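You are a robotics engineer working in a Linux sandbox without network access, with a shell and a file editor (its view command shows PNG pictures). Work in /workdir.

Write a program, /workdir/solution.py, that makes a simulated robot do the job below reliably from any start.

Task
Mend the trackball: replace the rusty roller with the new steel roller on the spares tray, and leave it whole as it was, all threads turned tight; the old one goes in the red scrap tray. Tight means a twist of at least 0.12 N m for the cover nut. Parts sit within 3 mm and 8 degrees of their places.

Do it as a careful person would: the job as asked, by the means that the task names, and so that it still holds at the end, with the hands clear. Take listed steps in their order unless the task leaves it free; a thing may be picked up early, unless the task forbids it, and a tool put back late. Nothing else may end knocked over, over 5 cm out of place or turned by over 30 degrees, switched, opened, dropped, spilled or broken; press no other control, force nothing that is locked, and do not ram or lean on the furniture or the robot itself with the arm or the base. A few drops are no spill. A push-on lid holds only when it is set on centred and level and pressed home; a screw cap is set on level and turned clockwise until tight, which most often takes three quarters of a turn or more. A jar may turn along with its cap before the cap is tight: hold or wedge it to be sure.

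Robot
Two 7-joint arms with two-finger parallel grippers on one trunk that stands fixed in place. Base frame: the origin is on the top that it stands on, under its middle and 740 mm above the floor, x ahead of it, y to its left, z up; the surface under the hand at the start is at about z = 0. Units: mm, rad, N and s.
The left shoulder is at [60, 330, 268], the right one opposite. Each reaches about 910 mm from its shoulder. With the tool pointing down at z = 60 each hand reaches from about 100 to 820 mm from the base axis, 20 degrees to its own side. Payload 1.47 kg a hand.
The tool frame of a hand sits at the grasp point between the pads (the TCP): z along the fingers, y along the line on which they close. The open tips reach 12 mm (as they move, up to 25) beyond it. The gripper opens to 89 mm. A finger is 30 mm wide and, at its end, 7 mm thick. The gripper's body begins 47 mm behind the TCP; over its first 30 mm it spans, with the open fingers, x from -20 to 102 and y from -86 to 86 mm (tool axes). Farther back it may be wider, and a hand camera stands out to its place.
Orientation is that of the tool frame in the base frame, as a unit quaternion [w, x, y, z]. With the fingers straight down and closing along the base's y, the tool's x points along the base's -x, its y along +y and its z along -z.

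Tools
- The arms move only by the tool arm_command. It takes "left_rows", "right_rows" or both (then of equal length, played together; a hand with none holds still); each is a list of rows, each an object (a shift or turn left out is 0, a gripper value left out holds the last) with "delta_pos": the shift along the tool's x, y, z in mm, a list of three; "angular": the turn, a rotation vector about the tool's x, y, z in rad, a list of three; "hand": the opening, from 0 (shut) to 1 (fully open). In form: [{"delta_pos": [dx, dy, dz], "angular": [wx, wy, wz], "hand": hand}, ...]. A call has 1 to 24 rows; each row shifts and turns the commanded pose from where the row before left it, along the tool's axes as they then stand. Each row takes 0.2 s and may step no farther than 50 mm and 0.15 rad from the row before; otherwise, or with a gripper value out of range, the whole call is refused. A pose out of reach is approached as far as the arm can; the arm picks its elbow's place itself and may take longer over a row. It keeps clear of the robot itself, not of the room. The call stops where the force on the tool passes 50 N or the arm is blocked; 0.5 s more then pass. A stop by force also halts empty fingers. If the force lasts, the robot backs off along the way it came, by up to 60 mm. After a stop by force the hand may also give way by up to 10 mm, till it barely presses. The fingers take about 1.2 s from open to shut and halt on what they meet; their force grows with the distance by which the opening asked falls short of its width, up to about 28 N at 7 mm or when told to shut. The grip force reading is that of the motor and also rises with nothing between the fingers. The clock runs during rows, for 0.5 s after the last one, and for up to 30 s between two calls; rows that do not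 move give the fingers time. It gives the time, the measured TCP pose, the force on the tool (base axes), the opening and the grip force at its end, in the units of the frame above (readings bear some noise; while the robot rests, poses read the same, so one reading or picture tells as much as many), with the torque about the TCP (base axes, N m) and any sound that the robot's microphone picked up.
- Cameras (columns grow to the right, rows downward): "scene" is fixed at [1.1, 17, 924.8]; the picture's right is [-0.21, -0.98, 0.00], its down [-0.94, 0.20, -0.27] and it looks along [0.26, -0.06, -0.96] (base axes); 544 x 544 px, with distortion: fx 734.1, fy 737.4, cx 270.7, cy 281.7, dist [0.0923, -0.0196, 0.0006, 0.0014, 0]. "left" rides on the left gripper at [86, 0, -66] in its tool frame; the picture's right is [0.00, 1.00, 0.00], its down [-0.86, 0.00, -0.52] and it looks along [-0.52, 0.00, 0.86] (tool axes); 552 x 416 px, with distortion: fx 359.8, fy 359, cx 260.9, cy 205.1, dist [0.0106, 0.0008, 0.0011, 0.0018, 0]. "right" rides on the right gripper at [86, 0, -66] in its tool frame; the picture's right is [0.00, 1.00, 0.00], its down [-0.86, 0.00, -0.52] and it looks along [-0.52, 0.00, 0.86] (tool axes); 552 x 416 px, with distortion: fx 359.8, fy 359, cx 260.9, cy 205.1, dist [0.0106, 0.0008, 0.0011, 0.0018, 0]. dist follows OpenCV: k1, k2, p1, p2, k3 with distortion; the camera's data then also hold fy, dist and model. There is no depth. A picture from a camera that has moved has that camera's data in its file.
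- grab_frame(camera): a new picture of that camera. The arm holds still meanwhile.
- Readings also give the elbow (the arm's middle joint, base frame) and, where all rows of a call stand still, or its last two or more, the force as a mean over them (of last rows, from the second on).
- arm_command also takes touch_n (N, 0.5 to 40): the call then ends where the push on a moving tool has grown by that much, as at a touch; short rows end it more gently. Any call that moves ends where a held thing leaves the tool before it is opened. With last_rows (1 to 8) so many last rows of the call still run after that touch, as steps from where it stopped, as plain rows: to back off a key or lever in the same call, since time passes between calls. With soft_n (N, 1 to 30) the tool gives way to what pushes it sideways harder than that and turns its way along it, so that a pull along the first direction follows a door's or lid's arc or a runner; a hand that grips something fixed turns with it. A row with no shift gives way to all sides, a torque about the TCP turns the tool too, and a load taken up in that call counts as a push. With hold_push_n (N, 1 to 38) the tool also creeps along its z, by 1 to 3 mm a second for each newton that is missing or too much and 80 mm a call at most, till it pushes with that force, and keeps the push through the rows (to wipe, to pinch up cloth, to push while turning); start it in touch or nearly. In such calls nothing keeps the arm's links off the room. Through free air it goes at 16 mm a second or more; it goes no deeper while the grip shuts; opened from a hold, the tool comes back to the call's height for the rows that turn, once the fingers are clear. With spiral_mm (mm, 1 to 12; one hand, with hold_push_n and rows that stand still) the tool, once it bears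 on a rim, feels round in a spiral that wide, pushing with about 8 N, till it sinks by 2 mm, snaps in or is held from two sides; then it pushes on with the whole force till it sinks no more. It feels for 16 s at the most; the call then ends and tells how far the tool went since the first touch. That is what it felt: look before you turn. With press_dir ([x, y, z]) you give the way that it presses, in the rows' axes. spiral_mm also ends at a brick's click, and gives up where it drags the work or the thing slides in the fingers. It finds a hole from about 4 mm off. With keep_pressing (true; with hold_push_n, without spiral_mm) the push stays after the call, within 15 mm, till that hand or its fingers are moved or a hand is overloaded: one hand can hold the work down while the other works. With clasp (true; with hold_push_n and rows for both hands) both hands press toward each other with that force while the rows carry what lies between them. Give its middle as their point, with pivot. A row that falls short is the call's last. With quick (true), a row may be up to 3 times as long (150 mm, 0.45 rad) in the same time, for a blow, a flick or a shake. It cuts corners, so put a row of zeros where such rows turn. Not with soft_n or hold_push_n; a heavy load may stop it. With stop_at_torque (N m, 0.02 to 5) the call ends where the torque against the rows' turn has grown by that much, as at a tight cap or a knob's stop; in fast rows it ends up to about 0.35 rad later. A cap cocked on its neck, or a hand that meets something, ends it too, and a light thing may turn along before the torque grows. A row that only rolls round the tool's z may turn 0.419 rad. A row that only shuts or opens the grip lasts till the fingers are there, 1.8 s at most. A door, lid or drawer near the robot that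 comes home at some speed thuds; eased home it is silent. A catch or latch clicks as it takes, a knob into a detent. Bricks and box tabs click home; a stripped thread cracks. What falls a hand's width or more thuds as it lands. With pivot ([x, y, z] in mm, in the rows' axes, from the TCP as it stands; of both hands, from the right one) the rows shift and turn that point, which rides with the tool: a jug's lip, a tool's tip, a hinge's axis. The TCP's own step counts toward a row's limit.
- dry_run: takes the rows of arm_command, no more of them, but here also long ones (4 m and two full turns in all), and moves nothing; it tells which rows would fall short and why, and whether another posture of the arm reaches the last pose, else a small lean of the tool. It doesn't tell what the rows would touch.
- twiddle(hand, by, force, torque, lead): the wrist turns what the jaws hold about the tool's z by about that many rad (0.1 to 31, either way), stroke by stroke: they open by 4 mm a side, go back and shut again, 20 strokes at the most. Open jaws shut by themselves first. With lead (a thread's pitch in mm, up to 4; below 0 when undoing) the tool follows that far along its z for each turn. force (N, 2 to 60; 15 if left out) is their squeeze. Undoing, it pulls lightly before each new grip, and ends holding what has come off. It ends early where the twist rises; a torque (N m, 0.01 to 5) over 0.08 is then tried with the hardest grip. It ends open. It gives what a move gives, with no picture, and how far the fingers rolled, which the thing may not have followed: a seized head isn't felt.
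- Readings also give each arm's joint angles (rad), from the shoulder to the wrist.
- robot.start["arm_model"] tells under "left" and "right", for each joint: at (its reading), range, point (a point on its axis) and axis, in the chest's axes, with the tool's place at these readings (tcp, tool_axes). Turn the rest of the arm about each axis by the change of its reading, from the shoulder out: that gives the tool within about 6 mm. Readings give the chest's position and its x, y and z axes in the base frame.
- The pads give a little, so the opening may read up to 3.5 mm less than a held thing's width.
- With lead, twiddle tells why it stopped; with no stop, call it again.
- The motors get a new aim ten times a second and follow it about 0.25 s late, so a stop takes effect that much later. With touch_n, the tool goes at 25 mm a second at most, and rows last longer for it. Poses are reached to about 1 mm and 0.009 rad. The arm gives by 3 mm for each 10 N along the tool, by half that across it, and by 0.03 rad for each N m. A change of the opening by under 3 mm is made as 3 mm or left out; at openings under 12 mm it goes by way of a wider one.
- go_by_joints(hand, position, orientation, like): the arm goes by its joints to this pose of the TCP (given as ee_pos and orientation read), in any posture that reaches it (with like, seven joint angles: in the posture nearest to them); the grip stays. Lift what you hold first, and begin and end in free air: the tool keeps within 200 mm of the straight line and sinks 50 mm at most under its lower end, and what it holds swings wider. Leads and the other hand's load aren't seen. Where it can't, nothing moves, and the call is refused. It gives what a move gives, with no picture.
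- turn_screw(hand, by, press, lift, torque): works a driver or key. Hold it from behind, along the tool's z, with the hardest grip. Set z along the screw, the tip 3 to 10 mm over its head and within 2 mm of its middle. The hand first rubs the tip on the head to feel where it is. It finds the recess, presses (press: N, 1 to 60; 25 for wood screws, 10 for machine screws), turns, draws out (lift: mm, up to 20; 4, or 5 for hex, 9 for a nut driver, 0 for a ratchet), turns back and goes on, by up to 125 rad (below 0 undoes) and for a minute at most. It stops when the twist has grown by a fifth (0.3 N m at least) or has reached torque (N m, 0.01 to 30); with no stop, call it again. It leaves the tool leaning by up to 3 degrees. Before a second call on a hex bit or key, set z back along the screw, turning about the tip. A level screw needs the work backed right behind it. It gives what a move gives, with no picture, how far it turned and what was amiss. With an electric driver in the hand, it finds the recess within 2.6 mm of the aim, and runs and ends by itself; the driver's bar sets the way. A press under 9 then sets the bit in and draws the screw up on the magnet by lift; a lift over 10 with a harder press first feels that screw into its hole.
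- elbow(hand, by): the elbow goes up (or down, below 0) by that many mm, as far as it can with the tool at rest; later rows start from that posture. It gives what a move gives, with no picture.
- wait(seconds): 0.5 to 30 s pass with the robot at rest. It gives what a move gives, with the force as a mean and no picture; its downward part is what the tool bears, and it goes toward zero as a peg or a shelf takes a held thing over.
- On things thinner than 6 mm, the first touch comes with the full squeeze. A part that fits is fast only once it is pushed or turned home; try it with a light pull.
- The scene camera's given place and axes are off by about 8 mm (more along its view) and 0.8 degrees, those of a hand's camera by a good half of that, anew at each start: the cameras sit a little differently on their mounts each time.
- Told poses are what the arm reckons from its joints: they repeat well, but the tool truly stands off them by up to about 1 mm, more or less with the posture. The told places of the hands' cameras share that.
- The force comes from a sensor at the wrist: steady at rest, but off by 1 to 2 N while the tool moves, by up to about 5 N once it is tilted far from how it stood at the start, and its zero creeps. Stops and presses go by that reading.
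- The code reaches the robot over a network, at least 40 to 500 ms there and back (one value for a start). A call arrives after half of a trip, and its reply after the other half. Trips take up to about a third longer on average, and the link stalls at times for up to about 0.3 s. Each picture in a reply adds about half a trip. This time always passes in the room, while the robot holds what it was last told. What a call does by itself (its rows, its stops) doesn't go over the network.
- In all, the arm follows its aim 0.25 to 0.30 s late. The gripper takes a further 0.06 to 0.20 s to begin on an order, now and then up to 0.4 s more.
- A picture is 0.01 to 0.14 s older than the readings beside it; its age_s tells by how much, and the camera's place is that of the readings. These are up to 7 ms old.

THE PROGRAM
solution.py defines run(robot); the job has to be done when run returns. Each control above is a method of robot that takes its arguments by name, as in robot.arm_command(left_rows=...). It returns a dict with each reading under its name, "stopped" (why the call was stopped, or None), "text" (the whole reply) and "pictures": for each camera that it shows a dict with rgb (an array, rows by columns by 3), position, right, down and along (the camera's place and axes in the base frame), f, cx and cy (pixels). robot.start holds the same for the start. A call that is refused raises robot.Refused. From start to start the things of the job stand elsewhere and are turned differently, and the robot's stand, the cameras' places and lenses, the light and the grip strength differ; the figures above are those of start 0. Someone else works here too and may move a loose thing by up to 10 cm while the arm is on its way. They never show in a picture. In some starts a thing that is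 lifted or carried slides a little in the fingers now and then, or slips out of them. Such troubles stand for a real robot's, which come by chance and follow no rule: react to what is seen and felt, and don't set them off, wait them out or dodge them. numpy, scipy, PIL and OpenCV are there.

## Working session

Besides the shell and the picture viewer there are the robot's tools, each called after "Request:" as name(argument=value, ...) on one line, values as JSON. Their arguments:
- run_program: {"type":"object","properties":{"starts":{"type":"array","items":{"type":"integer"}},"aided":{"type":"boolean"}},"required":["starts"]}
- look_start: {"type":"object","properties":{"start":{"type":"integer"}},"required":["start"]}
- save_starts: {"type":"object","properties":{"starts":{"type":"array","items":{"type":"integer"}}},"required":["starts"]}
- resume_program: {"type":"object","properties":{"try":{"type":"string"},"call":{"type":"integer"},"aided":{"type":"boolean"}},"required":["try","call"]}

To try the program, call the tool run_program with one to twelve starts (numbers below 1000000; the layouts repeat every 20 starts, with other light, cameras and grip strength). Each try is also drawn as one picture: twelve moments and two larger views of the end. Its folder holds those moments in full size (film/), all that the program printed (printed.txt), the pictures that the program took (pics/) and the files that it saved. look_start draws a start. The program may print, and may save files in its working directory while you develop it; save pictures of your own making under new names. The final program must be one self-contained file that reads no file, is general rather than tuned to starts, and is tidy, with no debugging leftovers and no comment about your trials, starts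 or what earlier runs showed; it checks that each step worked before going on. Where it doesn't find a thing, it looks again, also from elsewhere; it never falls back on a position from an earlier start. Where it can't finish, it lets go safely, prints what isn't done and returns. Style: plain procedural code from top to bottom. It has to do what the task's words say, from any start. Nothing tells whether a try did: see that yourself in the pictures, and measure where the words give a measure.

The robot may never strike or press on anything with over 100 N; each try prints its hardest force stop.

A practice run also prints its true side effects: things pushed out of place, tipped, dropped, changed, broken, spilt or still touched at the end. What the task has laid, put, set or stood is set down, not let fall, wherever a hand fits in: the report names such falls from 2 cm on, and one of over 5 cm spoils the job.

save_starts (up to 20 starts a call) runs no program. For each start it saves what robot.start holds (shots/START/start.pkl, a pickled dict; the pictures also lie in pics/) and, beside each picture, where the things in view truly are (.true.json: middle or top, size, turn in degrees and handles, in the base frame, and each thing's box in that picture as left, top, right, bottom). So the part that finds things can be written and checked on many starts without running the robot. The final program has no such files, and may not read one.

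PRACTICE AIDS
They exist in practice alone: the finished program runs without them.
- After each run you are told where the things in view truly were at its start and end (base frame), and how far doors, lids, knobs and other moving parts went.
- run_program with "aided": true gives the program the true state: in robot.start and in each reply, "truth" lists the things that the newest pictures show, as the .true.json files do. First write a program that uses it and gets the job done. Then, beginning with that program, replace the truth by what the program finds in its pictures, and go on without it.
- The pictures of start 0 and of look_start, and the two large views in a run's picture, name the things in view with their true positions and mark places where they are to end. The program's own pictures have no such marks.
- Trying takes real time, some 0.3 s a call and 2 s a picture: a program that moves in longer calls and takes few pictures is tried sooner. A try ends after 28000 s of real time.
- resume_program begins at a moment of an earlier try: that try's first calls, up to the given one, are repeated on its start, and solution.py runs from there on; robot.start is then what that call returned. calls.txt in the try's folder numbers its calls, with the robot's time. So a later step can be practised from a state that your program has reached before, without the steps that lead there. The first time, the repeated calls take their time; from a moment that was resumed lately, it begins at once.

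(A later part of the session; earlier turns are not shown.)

```bash
cd /workdir && cat src/a_head.py src/b_geom.py src/c_things.py src/f_find.py
```

```text
"""Mend the trackball with the right arm: open it, swap the rusty roller, close it again.

A pose is [x, y, z, yaw, pitch, roll] in the base frame (mm, degrees). The hand's pose is that of
its TCP with x toward its camera and z back up the tool, so an upright hand has no pitch or roll.
Things are found by fitting their outlines to the pictures of the hand's camera.
"""
from types import SimpleNamespace

import cv2
import numpy as np
from scipy.optimize import least_squares
from scipy.spatial.transform import Rotation

FLIP = np.array([1.0, -1.0, -1.0])  # hand axes <-> tool axes
TIP = 24.4  # from the TCP to the shut fingertips
SHOULDER = np.array([60.0, -330.0, 268.0])
HOME, HOME_JOINTS = [320, -110, 380, 40], [0.7, -0.4, 0, 2.0, 0, 1.5, 0]
MIDDLE = np.array([270.0, -70.0])  # well clear of the mast and of both arms' feet
CELL = 2  # of the chart of the mat
CHART = np.moveaxis(np.mgrid[0:560:CELL, -480:340:CELL, 0:1][..., 0], 0, -1).astype(float)
SWEEPS = ([[330, y, 320, 0, -20] for y in (130, -70, -270)],
          [[250, -400, 320, -30, -10], [330, -200, 320, 60, 0], [200, -170, 320, 70, -10],
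           [250, 20, 320, 110, -20], [300, 200, 320, 60, -20], [330, 0, 320, -60, 0]])

THREAD_PITCH = 1.0
TIGHT = 0.12  # N m
SHAFT = 12  # a smaller gap means that the jaws are between a roller's flanges
TRIES = 6

MAT_RGB = np.array([0.79, 1.19, 1.02])
# Hues as (red share, blue share, tolerance).
GREEN, BOARD, RED = np.array([[0.255, 0.34, 0.05], [0.26, 0.31, 0.06], [0.58, 0.21, 0.17]])
YELLOW, RUST, STEEL = np.array([[0.47, 0.15, 0.1], [0.47, 0.22, 0.09], [0.325, 0.34, 0.045]])
CREAM, ANY = np.array([[0.34, 0.31, 0.05], [0.33, 0.33, 9.0]])

job = SimpleNamespace()


class Thing(SimpleNamespace):
    __eq__, __ne__ = object.__eq__, object.__ne__


class Trouble(Exception):
    """A step did not work out; it is tried again after a new look."""


class OutOfReach(Trouble):
    """The arm has no way to a place."""


# ---------------------------------------------------------------- poses

def pose(*values):
    flat = np.hstack(values).astype(float)
    return np.pad(flat, (0, 6 - len(flat)))


def axes(poses):
    return Rotation.from_euler('ZYX', poses[..., 3:], degrees=True).as_matrix()


def pose_of(position, matrix):
    return pose(position, Rotation.from_matrix(matrix).as_euler('ZYX', degrees=True))


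def compose(a, b):
    return pose_of(a[:3] + axes(a) @ b[:3], axes(a) @ axes(b))


def invert(a):
    return pose_of(-axes(a).T @ a[:3], axes(a).T)


def placed(poses, points):
    """Points of a body in the base frame, for one pose or for many."""
    return poses[..., None, :3] + points @ np.swapaxes(axes(poses), -1, -2)


def raised(a, by):
    return a + pose(0, 0, by)


def toward(degrees):
    angle = np.radians(degrees)
    return np.stack([np.cos(angle), np.sin(angle), 0 * angle], -1)


def wrap(degrees, period=360):
    return (degrees + period / 2) % period - period / 2


def bearing(a):
    return np.degrees(np.arctan2(a[..., 1] - SHOULDER[1], a[..., 0] - SHOULDER[0]))


def distance(a, b):
    return np.hypot(a[..., 0] - b[..., 0], a[..., 1] - b[..., 1])


def grid(*ranges):
    """Every combination of the values in the ranges, as rows."""
    return np.reshape(np.meshgrid(*ranges, indexing='ij'), (len(ranges), -1)).T.astype(float)


def spread_out(spots, yaws):
    """Level poses with each of the yaws at each of the spots."""
    return np.column_stack([spots.repeat(len(yaws), 0), np.tile(grid(yaws, 0, 0), (len(spots), 1))])


# ---------------------------------------------------------------- the things
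# A shape is a table of outline points: place, tangent, facing, hue within, and bulge. A point
# with a bulge stands for the silhouette of a round body of that radius. It is in sight when its
# facing is turned to the camera.

def outline(places, tangents, hue, facing=np.zeros(3), bulge=0.0):
    count = len(places)
    columns = [np.broadcast_to(c, (count, 3)) for c in (places, tangents, facing, hue)]
    return np.float32(np.column_stack(columns + [np.full(count, bulge)]))


def circle(centre, radius, hue, count=16):
    angles = np.arange(count) * 360 / count
    return outline(centre + radius * toward(angles), toward(angles + 90), hue, [0, 0, 1])


def rectangle(centre, length, width, hue, corner=2.0, count=8):
    sides = []
    for angle, out, half in ((0, length, width), (90, width, length),
                             (180, length, width), (270, width, length)):
        along = np.linspace(-1, 1, count)[:, None] * (half / 2 - corner) * toward(angle + 90)
        sides.append(outline(centre + out / 2 * toward(angle) + along, toward(angle + 90), hue))
    return np.vstack(sides)


def sides(xs, radius, hue):
    """The two edges of a cylinder along x."""
    return np.vstack([outline(np.outer(xs, [1, 0, 0]), [way, 0, 0], hue, bulge=radius) for way in (-1, 1)])


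def ring(x, radius, face=0):
    """A circle round x: a rim that shows from the side, or one on the face toward +x or -x."""
    spokes = toward(np.arange(12) * 30.0)[:, [2, 0, 1]]
    facing = [face, 0, 0] if face else spokes
    return outline(radius * spokes + [x, 0, 0], np.cross([1, 0, 0], spokes), ANY, facing)


def pitched(shape, degrees):
    vectors = shape[:, :9].reshape(-1, 3) @ axes(pose(0, 0, 0, 0, degrees)).T
    return np.float32(np.hstack([vectors.reshape(-1, 9), shape[:, 9:]]))


def dumbbell(hue):
    """A roller along x: its shaft, its flanges and their faces."""
    return np.vstack([sides(np.linspace(-12, 12, 7), 4.6, hue), sides([-20, -17.5, 17.5, 20], 7.6, hue),
                      *(ring(x, 7.7) for x in (-21.6, -15.5, 15.5, 21.6)), ring(-22, 6.4, -1), ring(22, 6.4, 1)])


def open_case(side):
    """The case's rim, and the two circuit boards on one side of its floor."""
    rim = [rectangle([0, 0, 34], 170, 120, CREAM, 12), rectangle([0, 0, 34], 164, 114, ANY, 12)]
    return np.vstack(rim + [rectangle([x, 34 * side, 8.5], 22, 28, BOARD, count=5) for x in (-58, 58)])


def form(shape, least, period, half, rest, top, handle=None, widths=None, fallen=False, grounded=False):
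    """One way in which a thing may lie.

    least: the lowest match at which it counts as seen; period: the yaw after which it looks the
    same (0 if round); half: half its footprint; rest: its z on the mat; top, handle: the heights
    of its top and of its grip over that z; widths: the least and most gap of a good grip;
    grounded: whether it lies thus on the mat alone.
    """
    underside = grid(*(np.linspace(-h, h, int(h / 6) + 2) for h in half), -rest)
    return dict(shape=shape, least=least, period=period, half=np.array(half), rest=rest, top=top,
                handle=handle, widths=widths, fallen=fallen, grounded=grounded, underside=underside)


def make(name, opening, *forms):
    """A thing of the job; opening is the jaws' gap before a grip, and the first form the usual one."""
    return Thing(name=name, opening=opening, forms=forms, **forms[0])


DOTS = grid((-64, 64), (-43, 43), 39)
STUDS = [pose(x, 0, 44) for x in (-68, 68)]
BALL_SEAT = pose(0, 0, 41)
SEATS = [pose(23 * toward(yaw + 90)[:2], 22, yaw) for yaw in (0, 120, 240)]

NUT_FACE = np.vstack([circle([0, 0, 6], 9, STEEL, 24), circle([0, 0, 6], 3, ANY, 12)])
NUT_FOOT = np.vstack([circle([0, 0, 3], 9.3, STEEL, 24), circle([0, 0, 6], 4, ANY, 12)])
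NUT_SIDE = np.vstack([sides(np.linspace(-2, 5, 5), 9.4, STEEL), sides([-5, -4], 6.2, STEEL),
                      ring(6, 9.4), ring(5.9, 9.4), ring(-3, 9.4), ring(-6, 6.2), ring(6, 3, 1)])
NUT_ASLANT = pitched(np.vstack([NUT_SIDE, ring(6, 9.2, 1)]), -42)
STANDING = form(NUT_FACE, 0.45, 0, (9, 9), 6, 6, 1.3, (16.5, 21.5))
ON_ITS_HEAD = form(NUT_FOOT, 0.45, 0, (9, 9), 6, 6, 3, (16.5, 21.5), fallen=True)
ON_ITS_SIDE = form(NUT_SIDE, 0.28, 360, (6, 9), 9.2, 9, -1, (9, 21.5), fallen=True, grounded=True)
LEANING = form(NUT_ASLANT, 0.35, 360, (8, 9), 9.2, 9, -1, (9, 21.5), fallen=True, grounded=True)
SPHERE = outline(np.zeros((32, 3)), toward(np.arange(32) * 11.25), YELLOW, bulge=25.1)
BUTTONS = np.vstack([circle(dot, 10, RED) for dot in DOTS])

CASE = make('case', None, form(open_case(1), 0.33, 360, (85, 60), 0, 44, grounded=True))
TRAY = make('scrap tray', None, form(rectangle([0, 0, 24], 110, 90, RED, 10), 0.45, 180, (55, 45), 0, 24,
                                     grounded=True))
COVER = make('cover', 75, form(BUTTONS, 0.45, 180, (85, 60), -34, 38, 43, (53, 61)))
BALL = make('ball', 71, form(SPHERE, 0.4, 0, (25, 25), 25.5, 25.5, -5, (46, 54)))
NUTS = [make('nut', 29, STANDING, ON_ITS_HEAD, ON_ITS_SIDE, LEANING) for _ in STUDS]
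OLD = make('rusty roller', 23, form(dumbbell(RUST), 0.25, 180, (22, 8), 8, 8, 0, (7, 17.5)))
NEW = make('steel roller', 23, form(dumbbell(STEEL), 0.3, 180, (22, 8), 8, 8, 0, (7, 17.5)))
THINGS = [CASE, TRAY, COVER, BALL, *NUTS, OLD, NEW]


def note(thing, where):
    """Note where a thing is; what is on it has moved along with it."""
    for other in THINGS:
        if other.on is thing:
            note(other, compose(where, compose(invert(thing.pose), other.pose)))
    thing.pose, thing.sure = where, True


def skyline(points, but=None, margin=10):
    """The height of the known things at or near these points."""
    height = np.zeros(points.shape[:-1])
    for thing in THINGS:
        if thing.pose is not None and thing is not but and thing is not job.held:
            within = (points - thing.pose[:3]) @ axes(pose(0, 0, 0, thing.pose[3]))
            over = (np.abs(within[..., :2]) < thing.half + margin).all(-1)
            height = np.maximum(height, over * (thing.pose[2] + thing.top))
    return height


# ---------------------------------------------------------------- finding

def chart(views):
    """Chart the bare mat and the leaflet's lower edge, each spot from its steepest view."""
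    steepest, mat = np.zeros((2, *CHART.shape[:2]), np.float32)
    for view in views:
        places, ray = pixels(view, in_camera(view, CHART)), camera(view)[:3] - CHART
        steep = (sample(view.clear, places) > 0.99) * ray[..., 2] / np.linalg.norm(ray, axis=-1)
        mat = np.where(steep > steepest, likeness(sample(view.rgb, places), GREEN), mat)
        steepest = np.maximum(steep, steepest)
    x, y = CHART[..., 0], CHART[..., 1]
    layers = np.float32(np.dstack([mat, (steepest > 0) * (1 - mat)]))
    lines = []
    for slant in np.arange(-0.25, 0.25, 0.01):
        sheared = sample(layers, np.dstack([y - y.min(), x + slant * y]) / CELL)
        border = (sheared[:-3, :, 0] * sheared[3:, :, 1]).sum(1) * (x[:-3, 0] > 250)
        row = border[:-8].argmax()
        middle = y[0, np.convolve(sheared[row + 8, :, 1], np.ones(420 // CELL), 'same').argmax()]
        lines.append((border[row], x[row + 1, 0], slant, middle))
    job.mat, job.leaflet = np.uint8(mat > 0.4), max(lines)[1:]


def survey(sweep=SWEEPS[0]):
    jaws(89)
    views = []
    for stand in sweep:
        travel([pose(stand), pose(stand[:3], bearing(pose(stand)), -20)])
        views.append(look())
    if sweep is SWEEPS[0]:
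        chart(views)
    return views


def viewpoint(target, heading, pitch, away):
    """The hand pose that has a target in the upper middle of the picture, so many mm away."""
    return compose(pose(target[:3], heading, pitch), pose(0.47 * away - 86, 0, 0.883 * away - 66))


def close_views(thing, where, sides=(50, -50)):
    jaws(89)
    target, near = raised(where, thing.top), 170 if thing.half[0] < 40 else 230
    views = []
    for side in sides:
        travel(viewpoint(target, bearing(target) + side * share, pitch, away)
               for away in (near, near + 50, near + 120) for pitch in (0, -15, 15, 30)
               for share in (1, 0.7, 1.3, 0.4))
        views.append(look())
    return views


def rivals(thing):
    """The poses of the other things that look like this one."""
    if thing is NEW and job.seat is not None:
        return [compose(CASE.pose, seat) for seat in job.good_seats]
    return [other.pose for other in THINGS
            if other is not thing and other.name == thing.name and other.sure]


def odds(thing, poses):
    """A thing is less likely to lie on another one, or where it could not be made out before."""
    doubted = np.any([distance(poses, doubt) < 30 for doubt in thing.doubts], axis=0)
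    return np.where(skyline(poses[..., :3], thing) > 0, 0.75, 1) * np.where(doubted, 0.4, 1)


def leeway(thing, shift, deep=False):
    """A spread for settling a thing; where depth can be told, also in height and tilt."""
    turn = np.degrees(shift / thing.half[0]) if thing.period else 0
    return [shift, shift, 4 * deep, turn, 2 * turn * deep, 2 * turn * (deep and thing is COVER)]


def search(thing, views, centre, radius, heights):
    """Likely poses of a thing within a radius of a centre, with their matches, the best first."""
    step = np.clip(thing.half.min() / 3, 4, 8)
    span = step * np.arange(-(radius // step), radius // step + 1)
    spots = grid(centre[0] + span, centre[1] + span, heights)
    places = pixels(views[0], in_camera(views[0], spots + [0, 0, thing.top]))
    spots = spots[(np.abs(places / (276, 208) - 1) < 1.1).all(1) & (bearing(spots) > -45)]
    spots = spots[headroom(np.linspace(spots * [1, 1, 0], camera(views[0])[:3], 16)).min(0) > 0]
    for rival in rivals(thing):
        spots = spots[distance(spots, rival) > 10]
    yaws = centre[3] + np.arange(0, max(thing.period, 1), np.degrees(step / thing.half[0]))
    poses = spread_out(spots, yaws)
    for shape, keep in ((thing.shape[::5], 3000), (thing.shape, 1000)):
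        if len(poses):
            worth = [match(shape, views, poses[i:i + 3000], step / 2) for i in range(0, len(poses), 3000)]
            poses = poses[np.argsort(-np.concatenate(worth) * odds(thing, poses))[:keep]]
    spread = leeway(thing, step / 1.5, len(views) > 1 and not thing.grounded)
    found = []
    while len(poses) and len(found) < 6:
        found.append(settle(thing.shape, views, poses[0], spread))
        poses = poses[np.linalg.norm(poses[:, :3] - poses[0, :3], axis=1) > 12]
    found = [f for f in found if all(distance(f[0], rival) > 8 for rival in rivals(thing))]
    return sorted(found, key=lambda f: -f[1])


def sight(thing, view):
    """Tell whether a thing, or some of it, shows about where it was, and note exactly where."""
    where, worth = settle(thing.shape, [view], thing.pose, leeway(thing, 2))
    if worth > 0.75 * thing.least:
        note(thing, where)
    return worth > 0.75 * thing.least


def each_form(thing):
    for option in thing.forms:
        vars(thing).update(option)
        yield option


def examine(thing, guess):
    """Look at a place from two sides; tell whether the thing is there, and note how it lies."""
    try:
        views = close_views(thing, guess)
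    except OutOfReach:
        return False
    lifts = np.arange(0, 46, 5)
    found = [(worth, where, option) for option in each_form(thing)
             for where, worth in search(thing, views, guess, 25, thing.rest + lifts[:1 if thing.grounded else None])
             if worth > thing.least and abs(where[4]) < 50]
    if not found:
        return False
    _, where, option = max(found, key=lambda f: f[0])
    vars(thing).update(option)
    if thing.period == 180 and thing.pose is not None and abs(wrap(where[3] - thing.pose[3])) > 90:
        where = compose(where, pose(0, 0, 0, 180))
    note(thing, where)
    return True


def guesses(thing, views):
    """The most likely places of a thing in some views of the table."""
    lift = 34 if thing is COVER and CASE.on is COVER else 0
    found = [(worth / thing.least, where) for _ in each_form(thing) for view in views
             for where, worth in search(thing, [view], pose(MIDDLE), 450, thing.rest + lift)]
    places = []
    for worth, where in sorted(found, key=lambda f: -f[0] * odds(thing, f[1])):
        if worth > 0.6 and all(distance(where, p) > 20 for p in places):
            places.append(where)
    return places[:4]


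def find(thing):
    """Look for a thing where it was last seen, and then all over the table."""
    if thing.pose is not None and odds(thing, thing.pose) > 0.5 and examine(thing, thing.pose):
        return
    for sweep in SWEEPS:
        if any(examine(thing, guess) for guess in guesses(thing, survey(sweep))):
            return
    thing.doubts = []
    raise Trouble(f'the {thing.name} is nowhere to be seen')


def calibrate(views, start):
    """Fit the camera's mount and the closed cover's pose to the cover's dots in many views."""
    sightings = []
    for view in views:
        rough = settle(COVER.shape, [view], start, [8, 8, 6, 4, 1, 1])[0]
        where, worth = settle(COVER.shape, [view], rough, [1, 1, 1, 0.5, 0.5, 0.5])
        dots = pixels(view, in_camera(view, placed(where, DOTS)))
        clear = sample(view.clear, dots[None])[0] > 0.99
        if worth > 0.55 and clear.sum() >= 3:
            sightings.append((view, DOTS[clear], dots[clear]))
    told = job.mount

    def misfit(x):
        job.mount = x[:6]
        dots = [pixels(view, in_camera(view, placed(pose(x[6:]), points))) - seen
                for view, points, seen in sightings]
        return np.hstack([d.ravel() for d in dots] + [x[8], (x[:6] - told) * np.repeat([0.03, 0.3], 3)])

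    fit = least_squares(misfit, np.hstack([told, start[:4]]), loss='soft_l1', f_scale=0.5)
    good = len(sightings) >= 4 and np.abs(fit.fun).max() < 3
    job.mount = fit.x[:6] if good else told
    return pose(fit.x[6:8], 0, fit.x[9]) if good else None
```

```bash
cd /workdir && cat src/e_see.py src/g_handle.py
```

```text
# ---------------------------------------------------------------- seeing

def look():
    """A new picture, undistorted and smoothed, with where it was taken and what the hand hides."""
    shot = job.robot.grab_frame(camera='right')['pictures']['right']
    lens = np.array([[shot['f'], 0, shot['cx']], [0, shot['fy'], shot['cy']], [0, 0, 1]])
    turn = np.array([shot['right'], shot['down'], shot['along']]).T
    rgb = cv2.undistort(shot['rgb'].astype(np.float32) + 6, lens, np.array(shot['dist']))
    seen = cv2.erode((rgb.min(-1) > 5).astype(np.float32), np.ones((3, 3)))
    if job.mount is None:
        mat = rgb[rgb[..., 1] > 1.15 * rgb[..., 0]]
        job.balance = np.float32(MAT_RGB / np.median(mat / mat.mean(-1, keepdims=True), 0))
        job.mount = pose((shot['position'] - hand()[:3]) @ turn)
    view = SimpleNamespace(rgb=np.dstack([cv2.GaussianBlur(rgb, (0, 0), 0.8) * job.balance, seen]),
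                           lens=lens, anchor=pose_of(hand()[:3], turn), clear=seen.copy())
    finger = np.array([[x, gap() / 2 + out, z] for x in (-16, 16)
                       for out, z in ((0, -tip_reach()), (9, -tip_reach()), (0, 40), (26, 40))])
    bodies = [finger, finger * [1, -1, 1]]
    if job.held:
        top = job.held.underside * [1, 1, 0] + [0, 0, job.held.top]
        bodies.append(placed(job.grasp, np.vstack([job.held.underside, top])))
    for body in bodies:
        corners = np.int32(pixels(view, in_camera(view, placed(hand(), body))))
        cv2.fillConvexPoly(view.clear, cv2.convexHull(corners), 0)
    return view


def camera(view):
    return compose(view.anchor, job.mount)


def in_camera(view, points):
    return (points - camera(view)[:3]) @ axes(camera(view))


def pixels(view, points):
    return (points / np.maximum(points[..., 2:], 1)) @ view.lens[:2].T


def sample(image, places):
    return cv2.remap(image, np.float32(places), None, cv2.INTER_LINEAR)


def likeness(rgb, colour):
    """How near colours are to a hue, from 0 to 1; colour is (red share, blue share, tolerance)."""
    share = rgb[..., [0, 2]] / (rgb[..., :3].sum(-1, keepdims=True) + 1)
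    return 1 / (1 + (((share - colour[..., :2]) ** 2).sum(-1) / colour[..., 2] ** 2) ** 2)


def contrast(one, other):
    """The difference between colours, with less weight on mere brightness."""
    step = one[..., :3] - other[..., :3]
    step -= 0.6 * step.mean(-1, keepdims=True)
    return np.linalg.norm(step, axis=-1) / (one[..., 1] + other[..., 1] + 60)


def match(shape, views, poses, reach, masked=True, strict=False):
    """How well a shape's outline lies on edges in the views, from 0 to 1, for each pose.

    A strict match counts faint edges too, but only those that run along the outline.
    """
    total, counted = 0, 0
    for view in views:
        turn = np.float32(np.swapaxes(axes(poses), 1, 2) @ axes(camera(view)))
        places = np.float32(in_camera(view, poses[:, None, :3])) + shape[:, :3] @ turn
        outward = np.cross(places, shape[:, 3:6] @ turn)
        outward /= np.linalg.norm(outward, axis=-1, keepdims=True) + 1e-6
        away = np.linalg.norm(places, axis=-1, keepdims=True)
        bulge = shape[:, 12:] * (1 + (shape[:, 12:] / away) ** 2 / 2)
        across = np.maximum(reach, away / view.lens[0, 0])
        inner, outer = (pixels(view, places + outward * (bulge + side * across)) for side in (-1, 1))
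        within, without = sample(view.rgb, inner), sample(view.rgb, outer)
        facing = (places * (shape[:, 6:9] @ turn)).sum(-1) <= 0
        sighted = within[..., 3] * without[..., 3] * facing
        if masked:
            sighted *= sample(view.clear, outer)
        edge = contrast(within, without)
        worth = edge / (edge + 0.08)
        if strict:
            along = (outer - inner)[..., ::-1] * [1, -1]
            skew = contrast(*(sample(view.rgb, (inner + outer + side * along) / 2) for side in (-1, 1)))
            worth = (edge - skew) / (edge + skew + 0.02)
        total += (worth * sighted * (0.25 + 0.75 * likeness(within, shape[:, 9:12]))).sum(1)
        counted += (0.7 * sighted + 0.3 * facing).sum(1)
    return total / (counted + 1e-6)


def settle(shape, views, start, spread, masked=True):
    """The best pose of a shape within about spread of a start (in its own axes), and its match."""
    chance = np.random.default_rng(0)
    scale = np.diag(pose(spread) + 1e-3)
    scale[:3, :3] = scale[:3, :3] @ axes(start).T
    mean, scatter = np.zeros(6), np.eye(6)
    for reach in np.geomspace(np.clip(spread[0] / 2, 1, 4), 0.15, 14):
        tries = chance.multivariate_normal(mean, scatter, 400)
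        worth = match(shape, views, start + tries @ scale, reach, masked)
        best = tries[np.argsort(0.002 * (tries ** 2).sum(1) - worth)[:40]]
        scatter = 0.3 * scatter + 0.7 * (best - mean).T @ (best - mean) / 40
        mean = best.mean(0)
    found = start + mean @ scale
    return found, match(shape, views, found[None], 0.7, masked, strict=True)[0]


# ---------------------------------------------------------------- handling

def approach(thing, plan, opening=None):
    """Hover over one of the goals that plan() gives, until a look bears out where the thing is."""
    for _ in range(3):
        if not thing.sure:
            if job.held:
                raise Trouble(f'the {thing.name} is not where it was')
            find(thing)
        if opening:
            jaws(opening)
        before, goal = thing.pose, travel(plan())
        view = look()
        if job.held:
            refit(view)
        thing.sure = sight(thing, view) or thing.fallen
        if thing.sure and distance(before, thing.pose) < 5:
            return min(plan(), key=lambda other: np.abs(wrap(other - goal)).sum())
    thing.doubts.append(thing.pose)
    raise Trouble(f'the {thing.name} cannot be made out from above')


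def sink(goal, beyond=0.0, push=5.0):
    """Go down to a goal, or till something is touched; return the height that is left."""
    near = raised(goal, min(15, max(0, hand()[2] - goal[2])))
    if not move(near, 6, touch_n=6):
        move(near)
        move(raised(goal, -beyond), 1 if job.held else 3, touch_n=push)
    check_load()
    return hand()[2] - goal[2]


def lengthwise(thing, goal):
    """Whether the jaws would close on a roller's ends."""
    return thing in (OLD, NEW) and abs(wrap(goal[3] - thing.pose[3], 180)) > 45


def crowding(goal, thing, margin=10):
    """Whether the hand at a goal would meet another thing, meet clutter, or come within a margin of a thing."""
    points = placed(goal, hand_points(loaded=False))
    cluttered = (on_chart(job.mat, points[None])[0] < 0.5) & (distance(points, goal) > 1.8 * thing.half.max())
    heights = skyline(points, thing, 1), 16 * cluttered, skyline(points, thing, margin)
    return [(points[:, 2] + 0.5 < 1.1 * height).any() for height in heights]


def grip_at(where, along, turn, pitch, offset, height):
    """The hand pose that has a point on a thing's axis between the pads, offset from their middle."""
    middle = placed(where, np.array([[along, 0, height]]))[0]
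    return compose(pose(middle, where[3] + turn, pitch), pose(offset, 0, 21))


def righting_grips(thing, where, turns, spare=0):
    """The free grips by the fingers' back corners, from which leaning back turns a fallen nut over."""
    goals = [grip_at(where, 0, turn, 10, 8, thing.handle) for turn in turns]
    return [goal for goal in goals if leeway_at(goal) > spare and not any(crowding(goal, thing, 10 + spare))]


def grips(thing):
    """Hand poses that grip a thing, those that are clear, upright and by its middle first."""
    def cost(goal):
        wound = abs(wrap(goal[3] - bearing(goal)))
        offset = distance(goal, thing.pose) > 3 or lengthwise(thing, goal)
        strained = wrist_room(goal) < 12 or wound > 145
        no_way_back = thing is COVER and not fits(compose(CASE.pose, compose(invert(COVER.pose), goal)))
        return *crowding(goal, thing), no_way_back, round(abs(goal[4])) + 12 * strained, offset, wound > 120

    turns = np.arange(0, 360, 30) + 50 * thing.misses
    if thing.period:
        turns = (90, -90) if thing is COVER else np.roll([0, 180, 90, -90], 2 * thing.misses)
    handles = odd = [(0, turn) for turn in turns]
    if thing in (OLD, NEW):
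        high = -19 * np.copysign(1, thing.pose[4])
        odd = [(high, 0), (high, 180), (-high, 0), (-high, 180), (0, 90), (0, -90)]
        handles = odd if abs(thing.pose[4]) > 8 or thing.misses % 3 == 2 else [(0, 0), (0, 180)] + odd
    stances = [(pitch, -10 * np.sign(pitch)) for pitch in (0, -15, -25, 15, -35, 25, -45, 35)]
    if thing in NUTS:
        stances += [(0, 10), (0, -10)]
    goals = [grip_at(thing.pose, *handle, pitch, offset, thing.handle) for pitch, offset in stances
             for handle in (odd if pitch else handles)]
    goals.sort(key=cost)
    if thing.fallen and thing.misses % 3 < 2:
        return sorted(righting_grips(thing, thing.pose, [0] if thing.period else turns), key=cost) + goals
    return goals


def pinch_flange(goal):
    """Shift the grip along a roller till it is on a flange, from which the fingers part cleanly."""
    for shift in (1, -1, 1.6, -1.6, 0.5, -0.5, 2.4, -2.4, 0):
        if SHAFT < gap() < OLD.widths[1]:
            return
        jaws(28)
        move(compose(goal, pose(shift)), 1, touch_n=6)
        jaws(0)


def grip(thing):
    """Find a thing and shut the jaws on it."""
    goal = approach(thing, lambda: grips(thing), thing.opening)
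    extra = 33 * lengthwise(thing, goal)
    if extra:
        jaws(thing.opening + extra)
    if sink(goal) < 5.5:
        jaws(0)
        if thing is OLD and not extra:
            pinch_flange(goal)
        if thing.widths[0] < gap() - extra < thing.widths[1]:
            return
    thing.sure, thing.misses = False, thing.misses + 1
    raise Trouble(f'the grip on the {thing.name} missed')


def take(thing):
    grip(thing)
    thing.misses = 0
    if not thing.period:
        thing.pose = pose(thing.pose[:3], hand()[3])
    job.held, job.grasp = thing, compose(invert(hand()), thing.pose)
    if distance(job.grasp, np.zeros(2)) < 30 and abs(hand()[4]) < 5:
        job.grasp[1] = 0
    for other in THINGS:
        if thing in (other, other.on):
            other.on = None


def refit(view):
    """Note how the load sits in the hand, for it may have slid."""
    thing = job.held
    spread = {COVER.name: [0.3, 2, 1, 0.5, 0.3, 3], BALL.name: [2, 0.3, 0.5],
              NUTS[0].name: [1.5, 0.3, 0.5]}.get(thing.name, [2, 0.3, 0.5, 0.5, 3])
    where, worth = settle(thing.shape, [view], compose(hand(), job.grasp), spread, masked=False)
    if worth > 0.6 * thing.least:
        job.grasp = compose(invert(hand()), where)


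def shed():
    """Let go of a roller's shaft; a finger may jam between the flanges, so feel if it has come along."""
    for _ in range(12):
        here = hand()
        jaws(28)
        move(raised(here, 15), 8)
        jaws(0)
        if gap() < job.held.widths[0]:
            return
        sink(here, 0, 2)


def let_go():
    """Open the jaws a little and rise clear."""
    if job.held:
        job.held.pose = compose(hand(), job.grasp)
        if gap() < SHAFT:
            shed()
        job.held = None
    if job.now['right_finger_force'] > 4:
        jaws(max(gap() + 7, 23) if gap() < 25 else gap() + 14)
    move(hovering(hand()), 15)


def is_down(top):
    """Press lightly on a place with shut jaws, and tell whether something's top is at that height."""
    jaws(0)
    left = sink(raised(top, TIP), 4, 4)
    move(hovering(hand()), 15)
    return abs(left) < 2.3


def holding(targets):
    """The hand poses that bring the load to these poses."""
    return [compose(target, invert(job.grasp)) for target in targets]


def on_chart(layer, points):
    return sample(np.float32(layer), (points[..., 1::-1] - CHART[0, 0, 1::-1]) / CELL)


def free_spots(thing, near):
    """Poses on the bare mat for a thing: those with room around them and near a pose first."""
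    bare = job.mat * (skyline(CHART, margin=2) == 0) * (headroom(CHART) > 6)
    if thing in NUTS and CASE.on is COVER:
        for kept in free_spots(COVER, COVER.pose)[:1]:
            bare *= (np.abs((CHART - kept[:3]) @ axes(kept))[..., :2] > COVER.half + 4).any(-1)
    room = CELL * cv2.distanceTransform(np.uint8(np.pad(bare, 1)), cv2.DIST_L2, 5)[1:-1, 1:-1]
    least = 7 if thing is COVER else 18
    spots = CHART[::5, ::5][room[::5, ::5] > thing.half[1] + least]
    spots = spots[(distance(spots, SHOULDER) > 240) & (distance(spots, SHOULDER) < 700)]
    turns = np.arange(-90, 91, 15 if thing is COVER else 45)
    poses = spread_out(spots + [0, 0, thing.rest], near[3] + turns)
    if not len(poses):
        return poses
    spare = on_chart(room, placed(poses, thing.underside)).min(1) - least
    cost = (distance(poses, near) + 0.7 * np.abs(poses[:, 3] - near[3]) + 8 * np.maximum(0, 12 - spare)
            + 2 * np.maximum(0, 220 - distance(poses, np.zeros(2))))
    return poses[spare > 0][np.argsort(cost[spare > 0])]


def set_downs(thing):
    """Hand poses that set the load on the mat; a fallen nut is turned toward standing if it can be."""
    near = pose(MIDDLE + [70, 0], 0, 40) if thing.fallen else compose(hand(), job.grasp)
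    spots = sorted(free_spots(thing, near)[:600],
                   key=lambda spot: thing.fallen and not righting_grips(thing, spot, [0], 12))
    level = holding(spots)
    righted = [raised(goal, 1 - placed(goal, hand_points())[:, 2].min())
               for goal in holding(spot + pose(0, 0, 0, 0, -70) for spot in spots if thing.fallen)]
    for goal in righted + level:
        lean = np.abs(goal[4:])
        if lean[0] < 5 or (lean < [63, 20]).all() and not any(crowding(goal, thing)):
            yield goal
    yield from (goal for goal in level if abs(goal[4]) < 55)


def put_aside():
    """Set the load down on the bare mat."""
    thing = job.held
    for _ in range(4):
        goal = travel(set_downs(thing))
        if sink(goal, 6, 2) < 5:
            let_go()
            thing.pose, thing.sure = pose(thing.pose[:2], thing.rest, thing.pose[3]), not thing.fallen
            return
        blocked = compose(goal, job.grasp)
        job.mat[distance(CHART, blocked) < thing.half[1] + 10] = 0
    raise Trouble(f'there is no room to put the {thing.name} down')


def take_square(thing):
    """Take a thing upright and by its middle, if need be by way of a better spot on the mat."""
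    for _ in range(5):
        take(thing)
        if (distance(job.grasp, np.zeros(2)) < 5 and np.abs(job.grasp[4:]).max() < 8
                and abs(hand()[4]) < 5 and not lengthwise(thing, hand()) and not thing.fallen):
            return
        put_aside()
    raise Trouble(f'the {thing.name} cannot be gripped squarely')


def seat(goal, slack):
    """Lower the load till it rests at most slack above a goal, feeling about if it is held up."""
    for shift in ((0, 0), (0, 0), (0.9, 0), (-0.9, 0), (0, 1.2), (0, -1.2), (1.8, 0), (-1.8, 0)):
        left = sink(compose(goal, pose(shift)), 4, 2)
        if left < slack:
            return
        if left > 16:
            break
        move(raised(hand(), 3))
    raise Trouble(f'the {job.held.name} does not go into its place')


def lies_at(thing, where, shift, tilt=6):
    return (thing.sure and np.linalg.norm(thing.pose[:3] - where[:3]) < shift
            and (not thing.period or np.abs([wrap(thing.pose[3] - where[3], 180), *thing.pose[4:]]).max() < tilt))


def bring(thing, base, places, slack, done):
    """Move a thing to one of some places on another thing, and see that it lies there."""
    if not base.sure:
        find(base)
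    if not thing.sure:
        find(thing)
    if not done():
        take_square(thing)
        goal = approach(base, lambda: holding(compose(base.pose, place) for place in places))
        seat(goal, slack if gap() > SHAFT else 4)
        let_go()
        thing.pose = compose(goal, job.grasp)
        thing.sure = examine(thing, thing.pose)
        if not done():
            base.sure = False
            raise Trouble(f'the {thing.name} does not lie as it should')
    thing.on = base
```

```bash
cd /workdir && cat src/h_task.py; cat dev/trace.py; ls runs | tail -30
```

```text
# ---------------------------------------------------------------- the nuts

def twist(degrees, per_row, **options):
    """Turn the hand anticlockwise about its axis, following the thread; tell whether it stopped."""
    count = int(np.ceil(abs(degrees) / per_row))
    row = dict(angular=[0, 0, -np.radians(degrees) / count],
               delta_pos=[0, 0, -THREAD_PITCH * degrees / 360 / count])
    return play([row] * count, **options)


def stroke_at(stud):
    """The first heading and the length of the longest anticlockwise stroke over a stud."""
    headings = bearing(stud) + np.arange(-145, 146, 5)
    free = headings[fits(grid(*stud[:2], 66, headings, 0, 0)) & fits(grid(*stud[:2], 105, headings, 0, 0))]
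    run = max(np.split(free, np.flatnonzero(np.diff(free) > 6) + 1), key=len)
    stroke = min(270, (len(run) - 1) // 9 * 45)
    return (run.mean() - stroke / 2, stroke) if stroke > 0 else (0, 0)


def over_stud(nut, end):
    """The hand pose on a nut at the start (0) or the end (1) of an anticlockwise stroke."""
    stud = compose(CASE.pose, nut.stud)
    first, stroke = stroke_at(stud)
    if stroke < 90:
        raise Trouble('there is no room to turn the nut')
    return pose(stud[:2], stud[2] + nut.handle + 21 + THREAD_PITCH * nut.undone / 360, first + end * stroke)


def pinch(nut, goal):
    """Shut the jaws on a nut that is on its stud."""
    if sink(goal) < 3.5:
        jaws(0)
        if nut.widths[0] < gap() < nut.widths[1]:
            return
    nut.sure = COVER.sure = False
    raise Trouble('the grip on the nut missed')


def threaded():
    """Pull lightly at the nut in the hand and tell whether its thread holds it."""
    here = hand()
    held = move(raised(here, 6), 1, touch_n=3) and gap() > NUTS[0].widths[0]
    if held:
        move(here)
    return held


def on_stud(nut):
    """Tell whether a nut is on its stud, after a new look if that is in doubt."""
    if not nut.sure:
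        find(nut)
    stud = compose(CASE.pose, nut.stud)
    return distance(nut.pose, stud) < 3 and nut.pose[2] < stud[2] + 8


def take_nut_off(nut):
    make_room()
    if not on_stud(nut):
        if skyline(nut.pose[:3], nut) > 0:
            take(nut)
            put_aside()
        return
    goal = approach(COVER, lambda: [over_stud(nut, 0)], nut.opening)
    stroke = stroke_at(goal)[1]
    for _ in range(10 * 360 // stroke):
        pinch(nut, goal)
        twist(stroke, 23)
        if not threaded():
            job.held, job.grasp, nut.on = nut, pose(0, 0, -nut.handle - 21), None
            put_aside()
            return
        nut.undone += stroke
        goal = raised(goal, THREAD_PITCH * stroke / 360)
        jaws(27)
        twist(-stroke, 23)
    raise Trouble('the nut does not come off')


def start_nut(nut):
    """Set a nut on its stud and give it its first turn."""
    take_square(nut)
    approach(COVER, lambda: [over_stud(nut, 1)])
    stud = compose(CASE.pose, nut.stud)
    goal = pose(stud[:3], hand()[3])
    goal[:3] += [0, 0, 5.6] - axes(goal) @ job.grasp[:3]
    seat(goal, 2.5)
    play([{}] * 4, hold_push_n=3)
    turned = min(180, stroke_at(stud)[1])
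    twist(-turned, 15, hold_push_n=3, pivot=(FLIP * job.grasp[:3]).tolist())
    if not threaded():
        raise Trouble('the nut did not catch its thread')
    nut.undone = min(nut.undone, 5 * 360) - turned
    let_go()
    nut.pose, nut.on = raised(stud, 5), CASE


def torque():
    return job.now['right_wrist_torque'][2]


def firm_up(idle):
    """Turn the gripped nut on in small steps; return the twist that it was twice seen to bear."""
    felt = [0, 0]
    while len(felt) < 22 and sorted(felt)[-2] < 1.8 * TIGHT:
        twist(-3.5, 4)
        felt.append(torque() - idle)
    return sorted(felt)[-2]


def tighten(nut):
    """Run a nut down its stud, stroke by stroke, and make it tight."""
    goal = approach(COVER, lambda: [over_stud(nut, 1)], nut.opening)
    stroke = stroke_at(goal)[1]
    snug = False
    for _ in range(12 * 360 // stroke):
        idle = torque()
        pinch(nut, goal)
        before = hand()[3]
        if snug and firm_up(idle) > 1.25 * TIGHT:
            return let_go()
        if snug:
            snug = False
        elif nut.undone > stroke + 90:
            twist(-stroke, 23)
        else:
            snug = twist(-stroke, 7, stop_at_torque=TIGHT)
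        turned = before - hand()[3]
        goal = raised(goal, -THREAD_PITCH * min(turned, nut.undone) / 360)
        nut.undone = max(0, nut.undone - turned)
        jaws(27)
        twist(turned, 23)
    raise Trouble('the nut does not get tight')


def put_nut_on(nut):
    make_room()
    if not on_stud(nut):
        start_nut(nut)
    tighten(nut)
    nut.pose = compose(CASE.pose, nut.stud)
    if not is_down(pose(nut.pose[:2], nut.pose[2] + nut.top, hand()[3])):
        take_nut_off(nut)
        raise Trouble('the nut got tight before it was down on the cover')


# ---------------------------------------------------------------- the job

def get_bearings():
    """Find the closed trackball, set the camera's mount right by it, and find the rest."""
    CASE.on = COVER
    for sweep in SWEEPS:
        views = survey(sweep)
        for guess in guesses(COVER, views)[:2]:
            where = calibrate(views + close_views(COVER, guess, (110, 35, -35, -110)), guess)
            if where is None:
                continue
            for part, place in ((CASE, pose(0)), (COVER, pose(0)), (BALL, BALL_SEAT), *zip(NUTS, STUDS)):
                part.pose, part.sure, part.on = compose(where, place), True, CASE
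            CASE.on, COVER.on = COVER, None
            if sweep is SWEEPS[0]:
                chart(views)
            for other in (TRAY, NEW):
                if not any(examine(other, guess) for guess in guesses(other, views)):
                    find(other)
            return
    raise Trouble('the trackball is nowhere to be seen')


def shift_trackball(shift):
    """Ease the covered trackball off the mat by its collar and set it down a little way off."""
    grip(COVER)
    before = hand()
    after = before + pose(shift)
    play(rows_along([before, raised(before, 5), raised(after, 5), after], 2), touch_n=25)
    moved = pose(hand()[:2] - before[:2])
    if gap() > COVER.widths[0]:
        note(COVER, COVER.pose + moved)
    let_go()
    find(COVER)


def make_room():
    """If the hand cannot turn over both nuts, shift the trackball by the least that lets it."""
    def roomy(shift, spare, stroke):
        studs = [compose(CASE.pose + pose(shift), stud) for stud in STUDS]
        return all(wrist_room(pose(stud[:2], 66)) > spare and stroke_at(stud)[1] >= stroke for stud in studs)

    if not COVER.sure:
        find(COVER)
    jaws(NUTS[0].opening)
    if roomy([0, 0], 4, 90):
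        return
    own = np.abs((CHART - CASE.pose[:3]) @ axes(CASE.pose))[..., :2] < CASE.half + 22
    bare = (job.mat | own.all(-1)) * (headroom(CHART) > 10)
    shifts = grid(np.arange(-150, 151, 6), np.arange(-150, 151, 6))
    for shift in shifts[np.argsort(np.hypot(*shifts.T))]:
        swept = placed(np.linspace(CASE.pose, CASE.pose + pose(shift), 8), CASE.underside)
        if on_chart(bare, swept).min() > 0.5 and roomy(shift, 12, 135):
            job.home = CASE.pose if job.home is None else job.home
            return shift_trackball(shift)
    raise Trouble('the nuts cannot be brought within reach')


def put_trackball_back():
    if job.home is not None and distance(job.home, CASE.pose) > 6:
        shift_trackball(job.home[:2] - CASE.pose[:2])
        if distance(job.home, CASE.pose) > 6:
            raise Trouble('the trackball is not back in its place')


def take_cover_off():
    survey()
    if not COVER.sure:
        find(COVER)
    if CASE.on is COVER or COVER.pose[2] > COVER.rest + 4:
        take(COVER)
        put_aside()
        COVER.sure = examine(COVER, COVER.pose)
    views = close_views(CASE, CASE.pose)
    fitted = [(*settle(open_case(side), views, CASE.pose, leeway(CASE, 2)), side) for side in (1, -1)]
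    where, worth, job.side = max(fitted, key=lambda f: f[1])
    CASE.shape = CASE.forms[0]['shape'] = open_case(job.side)
    CASE.sure = False
    if worth < CASE.least:
        find(CASE)
        raise Trouble('the open case is not where it was')
    note(CASE, where)


def take_ball_out():
    places = [pose(0, 0, 70, yaw) for yaw in range(0, 360, 45)]
    bring(BALL, COVER, places, 4, lambda: lies_at(BALL, compose(COVER.pose, places[0]), 8))


def find_rusty_roller():
    if not CASE.sure:
        find(CASE)
    views = close_views(CASE, raised(CASE.pose, -20))
    CASE.sure = sight(CASE, views[0])
    seats = [compose(pose(0, 0, 0, 90 - 90 * job.side), place) for place in SEATS]
    rust = [settle(OLD.shape, views, compose(CASE.pose, place), leeway(OLD, 1)) for place in seats]
    worst = int(np.argmax([worth for _, worth in rust]))
    if not CASE.sure or rust[worst][1] < OLD.least:
        raise Trouble('no rusty roller is to be seen in the case')
    job.seat, job.good_seats = seats.pop(worst), seats
    OLD.pose, OLD.sure, OLD.on = rust[worst][0], True, CASE


def scrap_old_roller():
    def scrapped():
        within = np.abs(compose(invert(TRAY.pose), OLD.pose)[:3])
        return OLD.sure and (within < [*TRAY.half - 8, 18]).all()

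    places = [pose(x, 0, 12.4, yaw) for x in (0, 15, -15) for yaw in range(0, 360, 30)]
    bring(OLD, TRAY, places, 5, scrapped)


def fit_new_roller():
    def seated():
        home = compose(CASE.pose, job.seat)
        if not lies_at(NEW, home, 8, 18):
            return False
        across = [job.seat + pose(0, 0, 5 + TIP, turn) for turn in (90, -90)]
        goal = approach(CASE, lambda: [compose(CASE.pose, place) for place in across], 1)
        NEW.sure = is_down(raised(goal, -TIP)) and (lies_at(NEW, home, 3) or examine(NEW, home))
        return lies_at(NEW, home, 3, 8)

    bring(NEW, CASE, [job.seat + pose(0, 0, 0, turn) for turn in (0, 180)], 10.5, seated)
    NEW.pose = compose(CASE.pose, job.seat)


def put_ball_in():
    places = [BALL_SEAT + pose(0, 0, 0, yaw) for yaw in range(0, 360, 45)]
    bring(BALL, CASE, places, 4, lambda: lies_at(BALL, compose(CASE.pose, BALL_SEAT), 3))


def put_cover_on():
    if not COVER.sure:
        find(COVER)
    if not lies_at(COVER, CASE.pose, 2.5, 1.5):
        if COVER.pose[2] > COVER.rest + 4:
            take(COVER)
            put_aside()
        find(CASE)
        take_square(COVER)
        travel(holding([CASE.pose]))
        refit(look())
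        seat(holding([CASE.pose])[0], 2.5)
        let_go()
        COVER.sure = examine(COVER, CASE.pose)
        if not lies_at(COVER, CASE.pose, 2.5, 1.5):
            raise Trouble('the cover does not lie as it should')
    CASE.on = COVER


def empty_hand():
    """Set down what is still held, note what is lost, and rise clear."""
    if job.held and gap() > job.held.widths[0]:
        put_aside()
    elif job.held:
        job.held.pose = pose(hand()[:2], job.held.rest, job.held.pose[3])
        job.held.sure, job.held = False, None
    let_go()


def attempt(step, *arguments):
    for _ in range(TRIES):
        try:
            empty_hand()
            step(*arguments)
            return True
        except (Trouble, job.robot.Refused) as trouble:
            print(f'{step.__name__}: {trouble}')
    return False


def run(robot):
    job.robot, job.now = robot, robot.start
    job.mount = job.held = job.seat = job.home = None
    job.leaflet = 340, 0, -70
    for thing in THINGS:
        thing.pose, thing.on, thing.sure, thing.misses, thing.doubts = None, None, False, 0, []
    for nut, stud in zip(NUTS, STUDS):
        nut.stud, nut.undone = stud, 0
    plan = [(park_arms,), (get_bearings,), *((take_nut_off, nut) for nut in NUTS), (take_cover_off,),
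            (take_ball_out,), (find_rusty_roller,), (scrap_old_roller,), (fit_new_roller,),
            (put_ball_in,), (put_cover_on,), *((put_nut_on, nut) for nut in NUTS), (put_trackball_back,)]
    while plan and attempt(*plan[0]):
        plan.pop(0)
    if not attempt(empty_hand):
        move(pose(hand()[:2], 0, hand()[3:]), 3, touch_n=3)
        job.held = None
        let_go()
    move(raised(hand(), 30))
    if plan:
        print('Not done:', ', '.join(step[0].__name__.replace('_', ' ') for step in plan))
    else:
        print('The trackball is mended.')


# ================================================================ development trace
import pickle, time, traceback
np.set_printoptions(precision=1, suppress=True, linewidth=220)
META = []; DEPTH = [0]; TRUTH = [None]
TNAME = {'case': 'trackball case', 'cover': 'trackball cover', 'nut': 'cover nut'}
TZ = {'case': 22, 'cover': 46, 'scrap tray': 12}
def log(*a):
    with open('log.txt', 'a') as f: print('%6.1f' % job.now['time_s'], '  ' * DEPTH[0], *a, file=f)
def terr(thing, where=None):
    where = thing.pose if where is None else where
    T = [t for t in TRUTH[0] or [] if t['name'] == TNAME.get(thing.name, thing.name) and 'centre' in t]
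    if not T or where is None: return ''
    c = placed(where, np.array([[0, 0, TZ.get(thing.name, 0)]]))[0]
    t = min(T, key=lambda t: np.linalg.norm(c - t['centre']))
    return 'ERR %s yaw %.1f tilt %s' % (c - t['centre'], wrap(where[3] - t['yaw'], 180) if thing.period else 0, t.get('tilt'))
class Spy:
    def __init__(self, robot): self.r = robot; self.n = 0; self.start = robot.start; self.Refused = robot.Refused
    def __getattr__(self, name):
        f = getattr(self.r, name)
        def call(**kw):
            r = f(**kw); self.n += 1
            if name == 'grab_frame':
                TRUTH[0] = r.get('truth')
                META.append(dict(call=self.n, hand=hand(), gap=gap(), truth=TRUTH[0], mount=job.mount, pic={k: v for k, v in r['pictures']['right'].items() if k != 'rgb'}))
                cv2.imwrite('v%03d.png' % (len(META) - 1), r['pictures']['right']['rgb'][..., ::-1])
            elif name == 'dry_run':
                if 'short' in r['text']: log('dry:', np.array(job.now['right_joint angles'][:3]), r['text'][28:200].replace('\n', ' '))
            else:
                job.now = r
                heard = [l for l in r['text'].split('\n') if 'sound' in l or 'heard' in l or 'thud' in l]
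                if (r['stopped'] and not any(k in kw for k in ('touch_n', 'stop_at_torque'))) or heard or 'short' in r['text'] or (r['stopped'] and 'grew' not in r['stopped'] and 'changed by as much' not in r['stopped']):
                    log('CALL', self.n, r['stopped'], heard, 'short' in r['text'], hand(), r['right_wrist_force'], gap())
            return r
        return call
def short(x):
    if isinstance(x, SimpleNamespace): return getattr(x, 'name', 'view')
    if isinstance(x, np.ndarray): return str(x) if x.size < 8 else 'array'
    if isinstance(x, (float, np.floating)): return '%.2f' % x
    if isinstance(x, (int, bool, np.bool_, str)) or x is None: return str(x)
    return '.'
def traced(name, enter=False, after=None):
    f = globals()[name]
    def g(*a, **k):
        if enter: log('>', name, *map(short, a), '(call %d)' % job.robot.n, np.array(job.now['right_joint angles'][:3])); DEPTH[0] += 1
        try: r = f(*a, **k)
        except Trouble as e:
            if enter: log('!!', name, e)
            raise
        finally:
            if enter: DEPTH[0] -= 1
        if after: log(name, *after(r, *a))
        return r
    g.__name__ = name; globals()[name] = g
WORTH = []
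_settle = settle
def settle(*a, **k):
    r = _settle(*a, **k); WORTH.append(r); return r
for n in 'get_bearings take_nut_off take_cover_off take_ball_out find_rusty_roller scrap_old_roller fit_new_roller put_ball_in put_cover_on put_nut_on put_trackball_back shift_trackball shed is_down tighten start_nut find put_aside'.split(): traced(n, True)
traced('sight', after=lambda r, t, v: (t.name, 'v%d' % (len(META) - 1), r, '%.2f' % WORTH[-1][1], WORTH[-1][0], terr(t, WORTH[-1][0])))
traced('examine', after=lambda r, t, g: (t.name, 'v%d' % (len(META) - 1), r, g[:3], '->', t.pose, 'fallen' * t.fallen, terr(t), BEST[-len(t.forms):]))
BEST = [None]
_search = search
def search(*a):
    r = _search(*a); BEST.append(' '.join('%.2f' % w for p, w in r[:2])); return r
traced('refit', after=lambda r, v: (job.held.name, 'v%d' % (len(META) - 1), '%.2f' % WORTH[-1][1], job.grasp, terr(job.held, compose(hand(), job.grasp))))
traced('sink', after=lambda r, g, *a: ('left %.1f' % r, 'xy', hand()[:2] - g[:2], g, job.now['right_wrist_force']))
traced('take', after=lambda r, t: (t.name, 'gap', gap(), 'force', job.now['right_finger_force'], job.grasp))
traced('pinch_flange', after=lambda r, g: (gap(), compose(invert(g), hand())[:3]))
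_gbj = go_by_joints
def go_by_joints(*a):
    j = np.array(job.now['right_joint angles']); h = hand(); _gbj(*a); log('BY JOINTS', j, h, '->', np.array(job.now['right_joint angles']))
traced('threaded', after=lambda r: (r, gap(), hand()[:3]))
traced('firm_up', after=lambda r, idle: ('%.3f' % r, job.now['right_finger_force'], idle, hand()[3]))
traced('calibrate', after=lambda r, *a: (r, terr(COVER, r), job.mount))
traced('chart', after=lambda r, *a: (np.array(job.leaflet) * [1, 100, 1],))
_twist = twist
def twist(d, p, **k):
    r = _twist(d, p, **k)
    if k: log('twist', round(d), r, hand(), job.now['right_wrist_force'], job.now['right_wrist_torque'], [round(n.undone) for n in NUTS])
    return r
_run = run
def run(robot):
    job.now = robot.start; t0 = time.process_time()
    try: _run(Spy(robot))
    except Exception as e:
        log(traceback.format_exc()); print('CRASH', repr(e))
    log('END cpu %.0f' % (time.process_time() - t0), 'calls', job.robot.n, 'pics', len(META))
    pickle.dump(META, open('meta.pkl', 'wb'))
033_start6
034_start0
034_start10
034_start12
034_start16
034_start2
034_start3
034_start4
034_start5
035_start100
035_start101
035_start102
035_start103
035_start104
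035_start105
035_start106
035_start107
035_start108
035_start109
036_start110
036_start111
036_start112
036_start113
036_start114
036_start115
036_start116
036_start117
036_start118
036_start119
037_start111
```

```bash
cd /workdir && cat runs/036_start111/printed.txt; cut -c1-260 runs/036_start111/log.txt 2>/dev/null | head -40; ls runs/036_start111 runs/037_start111; cat runs/037_start111/printed.txt | cut -c1-300 | head -30; cat dev/ed.py
```

```text
get_bearings: there is no way for the arm to get there
get_bearings: there is no way for the arm to get there
get_bearings: there is no way for the arm to get there
get_bearings: there is no way for the arm to get there
get_bearings: there is no way for the arm to get there
get_bearings: there is no way for the arm to get there
Not done: get bearings, take nut off, take nut off, take cover off, take ball out, find rusty roller, scrap old roller, fit new roller, put ball in, put cover on, put nut on, put nut on, put trackball back
runs/036_start111:
calls.txt
film
film.png
pics
printed.txt
solution.py

runs/037_start111:
calls.txt
film
film.png
pics
printed.txt
solution.py
[ 9.60000000e+01  1.46600000e+02  1.76700000e+02  1.64331271e+02
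 -1.50687635e+01  1.01610044e-01] [2.025, 0.089, -0.646, 2.128, 0.389, 0.96, -1.717] [58.9, -255.0, 556.0] [-0.169, -0.637, 0.075, 1.745, 0.052, 2.033, 2.416] [-70.1, 304.1, 535.1] [277.6, 329.2, 509.1]
still [[96.0, 147.0, 177.0, 164.0, -15.0, 0.0]]
    every row is in reach
up [[96.0, 147.0, 237.0, 164.0, -15.0, 0.0]]
    right hand would fall short: row 1 (row 1: the arm would meet the other arm; short by 26.0 mm and 0.0 rad; no clear posture reaches the last pose from here; it does with the tool turned by [0.07, 0.244, 0.0] rad about the base axes)
back [[136.0, 87.0, 177.0, 164.0, -15.0, 0.0]]
    every row is in reach
home [[320.0, -110.0, 380.0, 40.0, 0.0, 0.0]]
    every row is in reach
s0 [[330.0, 130.0, 320.0, -0.0, -20.0, 0.0]]
    right hand would fall short: row 1, 2, 3 (row 1: the arm would meet the other arm; short by 81.0 mm and 0.838 rad; another posture of the arm reaches the last pose)
def sub(f,a,b):
    s=open('/workdir/src/'+f).read(); assert a in s,(f,a); open('/workdir/src/'+f,'w').write(s.replace(a,b))
def between(f,a,b,new):
    s=open('/workdir/src/'+f).read(); i=s.index(a); j=s.index(b,i) if b else len(s); open('/workdir/src/'+f,'w').write(s[:i]+new+s[j:])
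```

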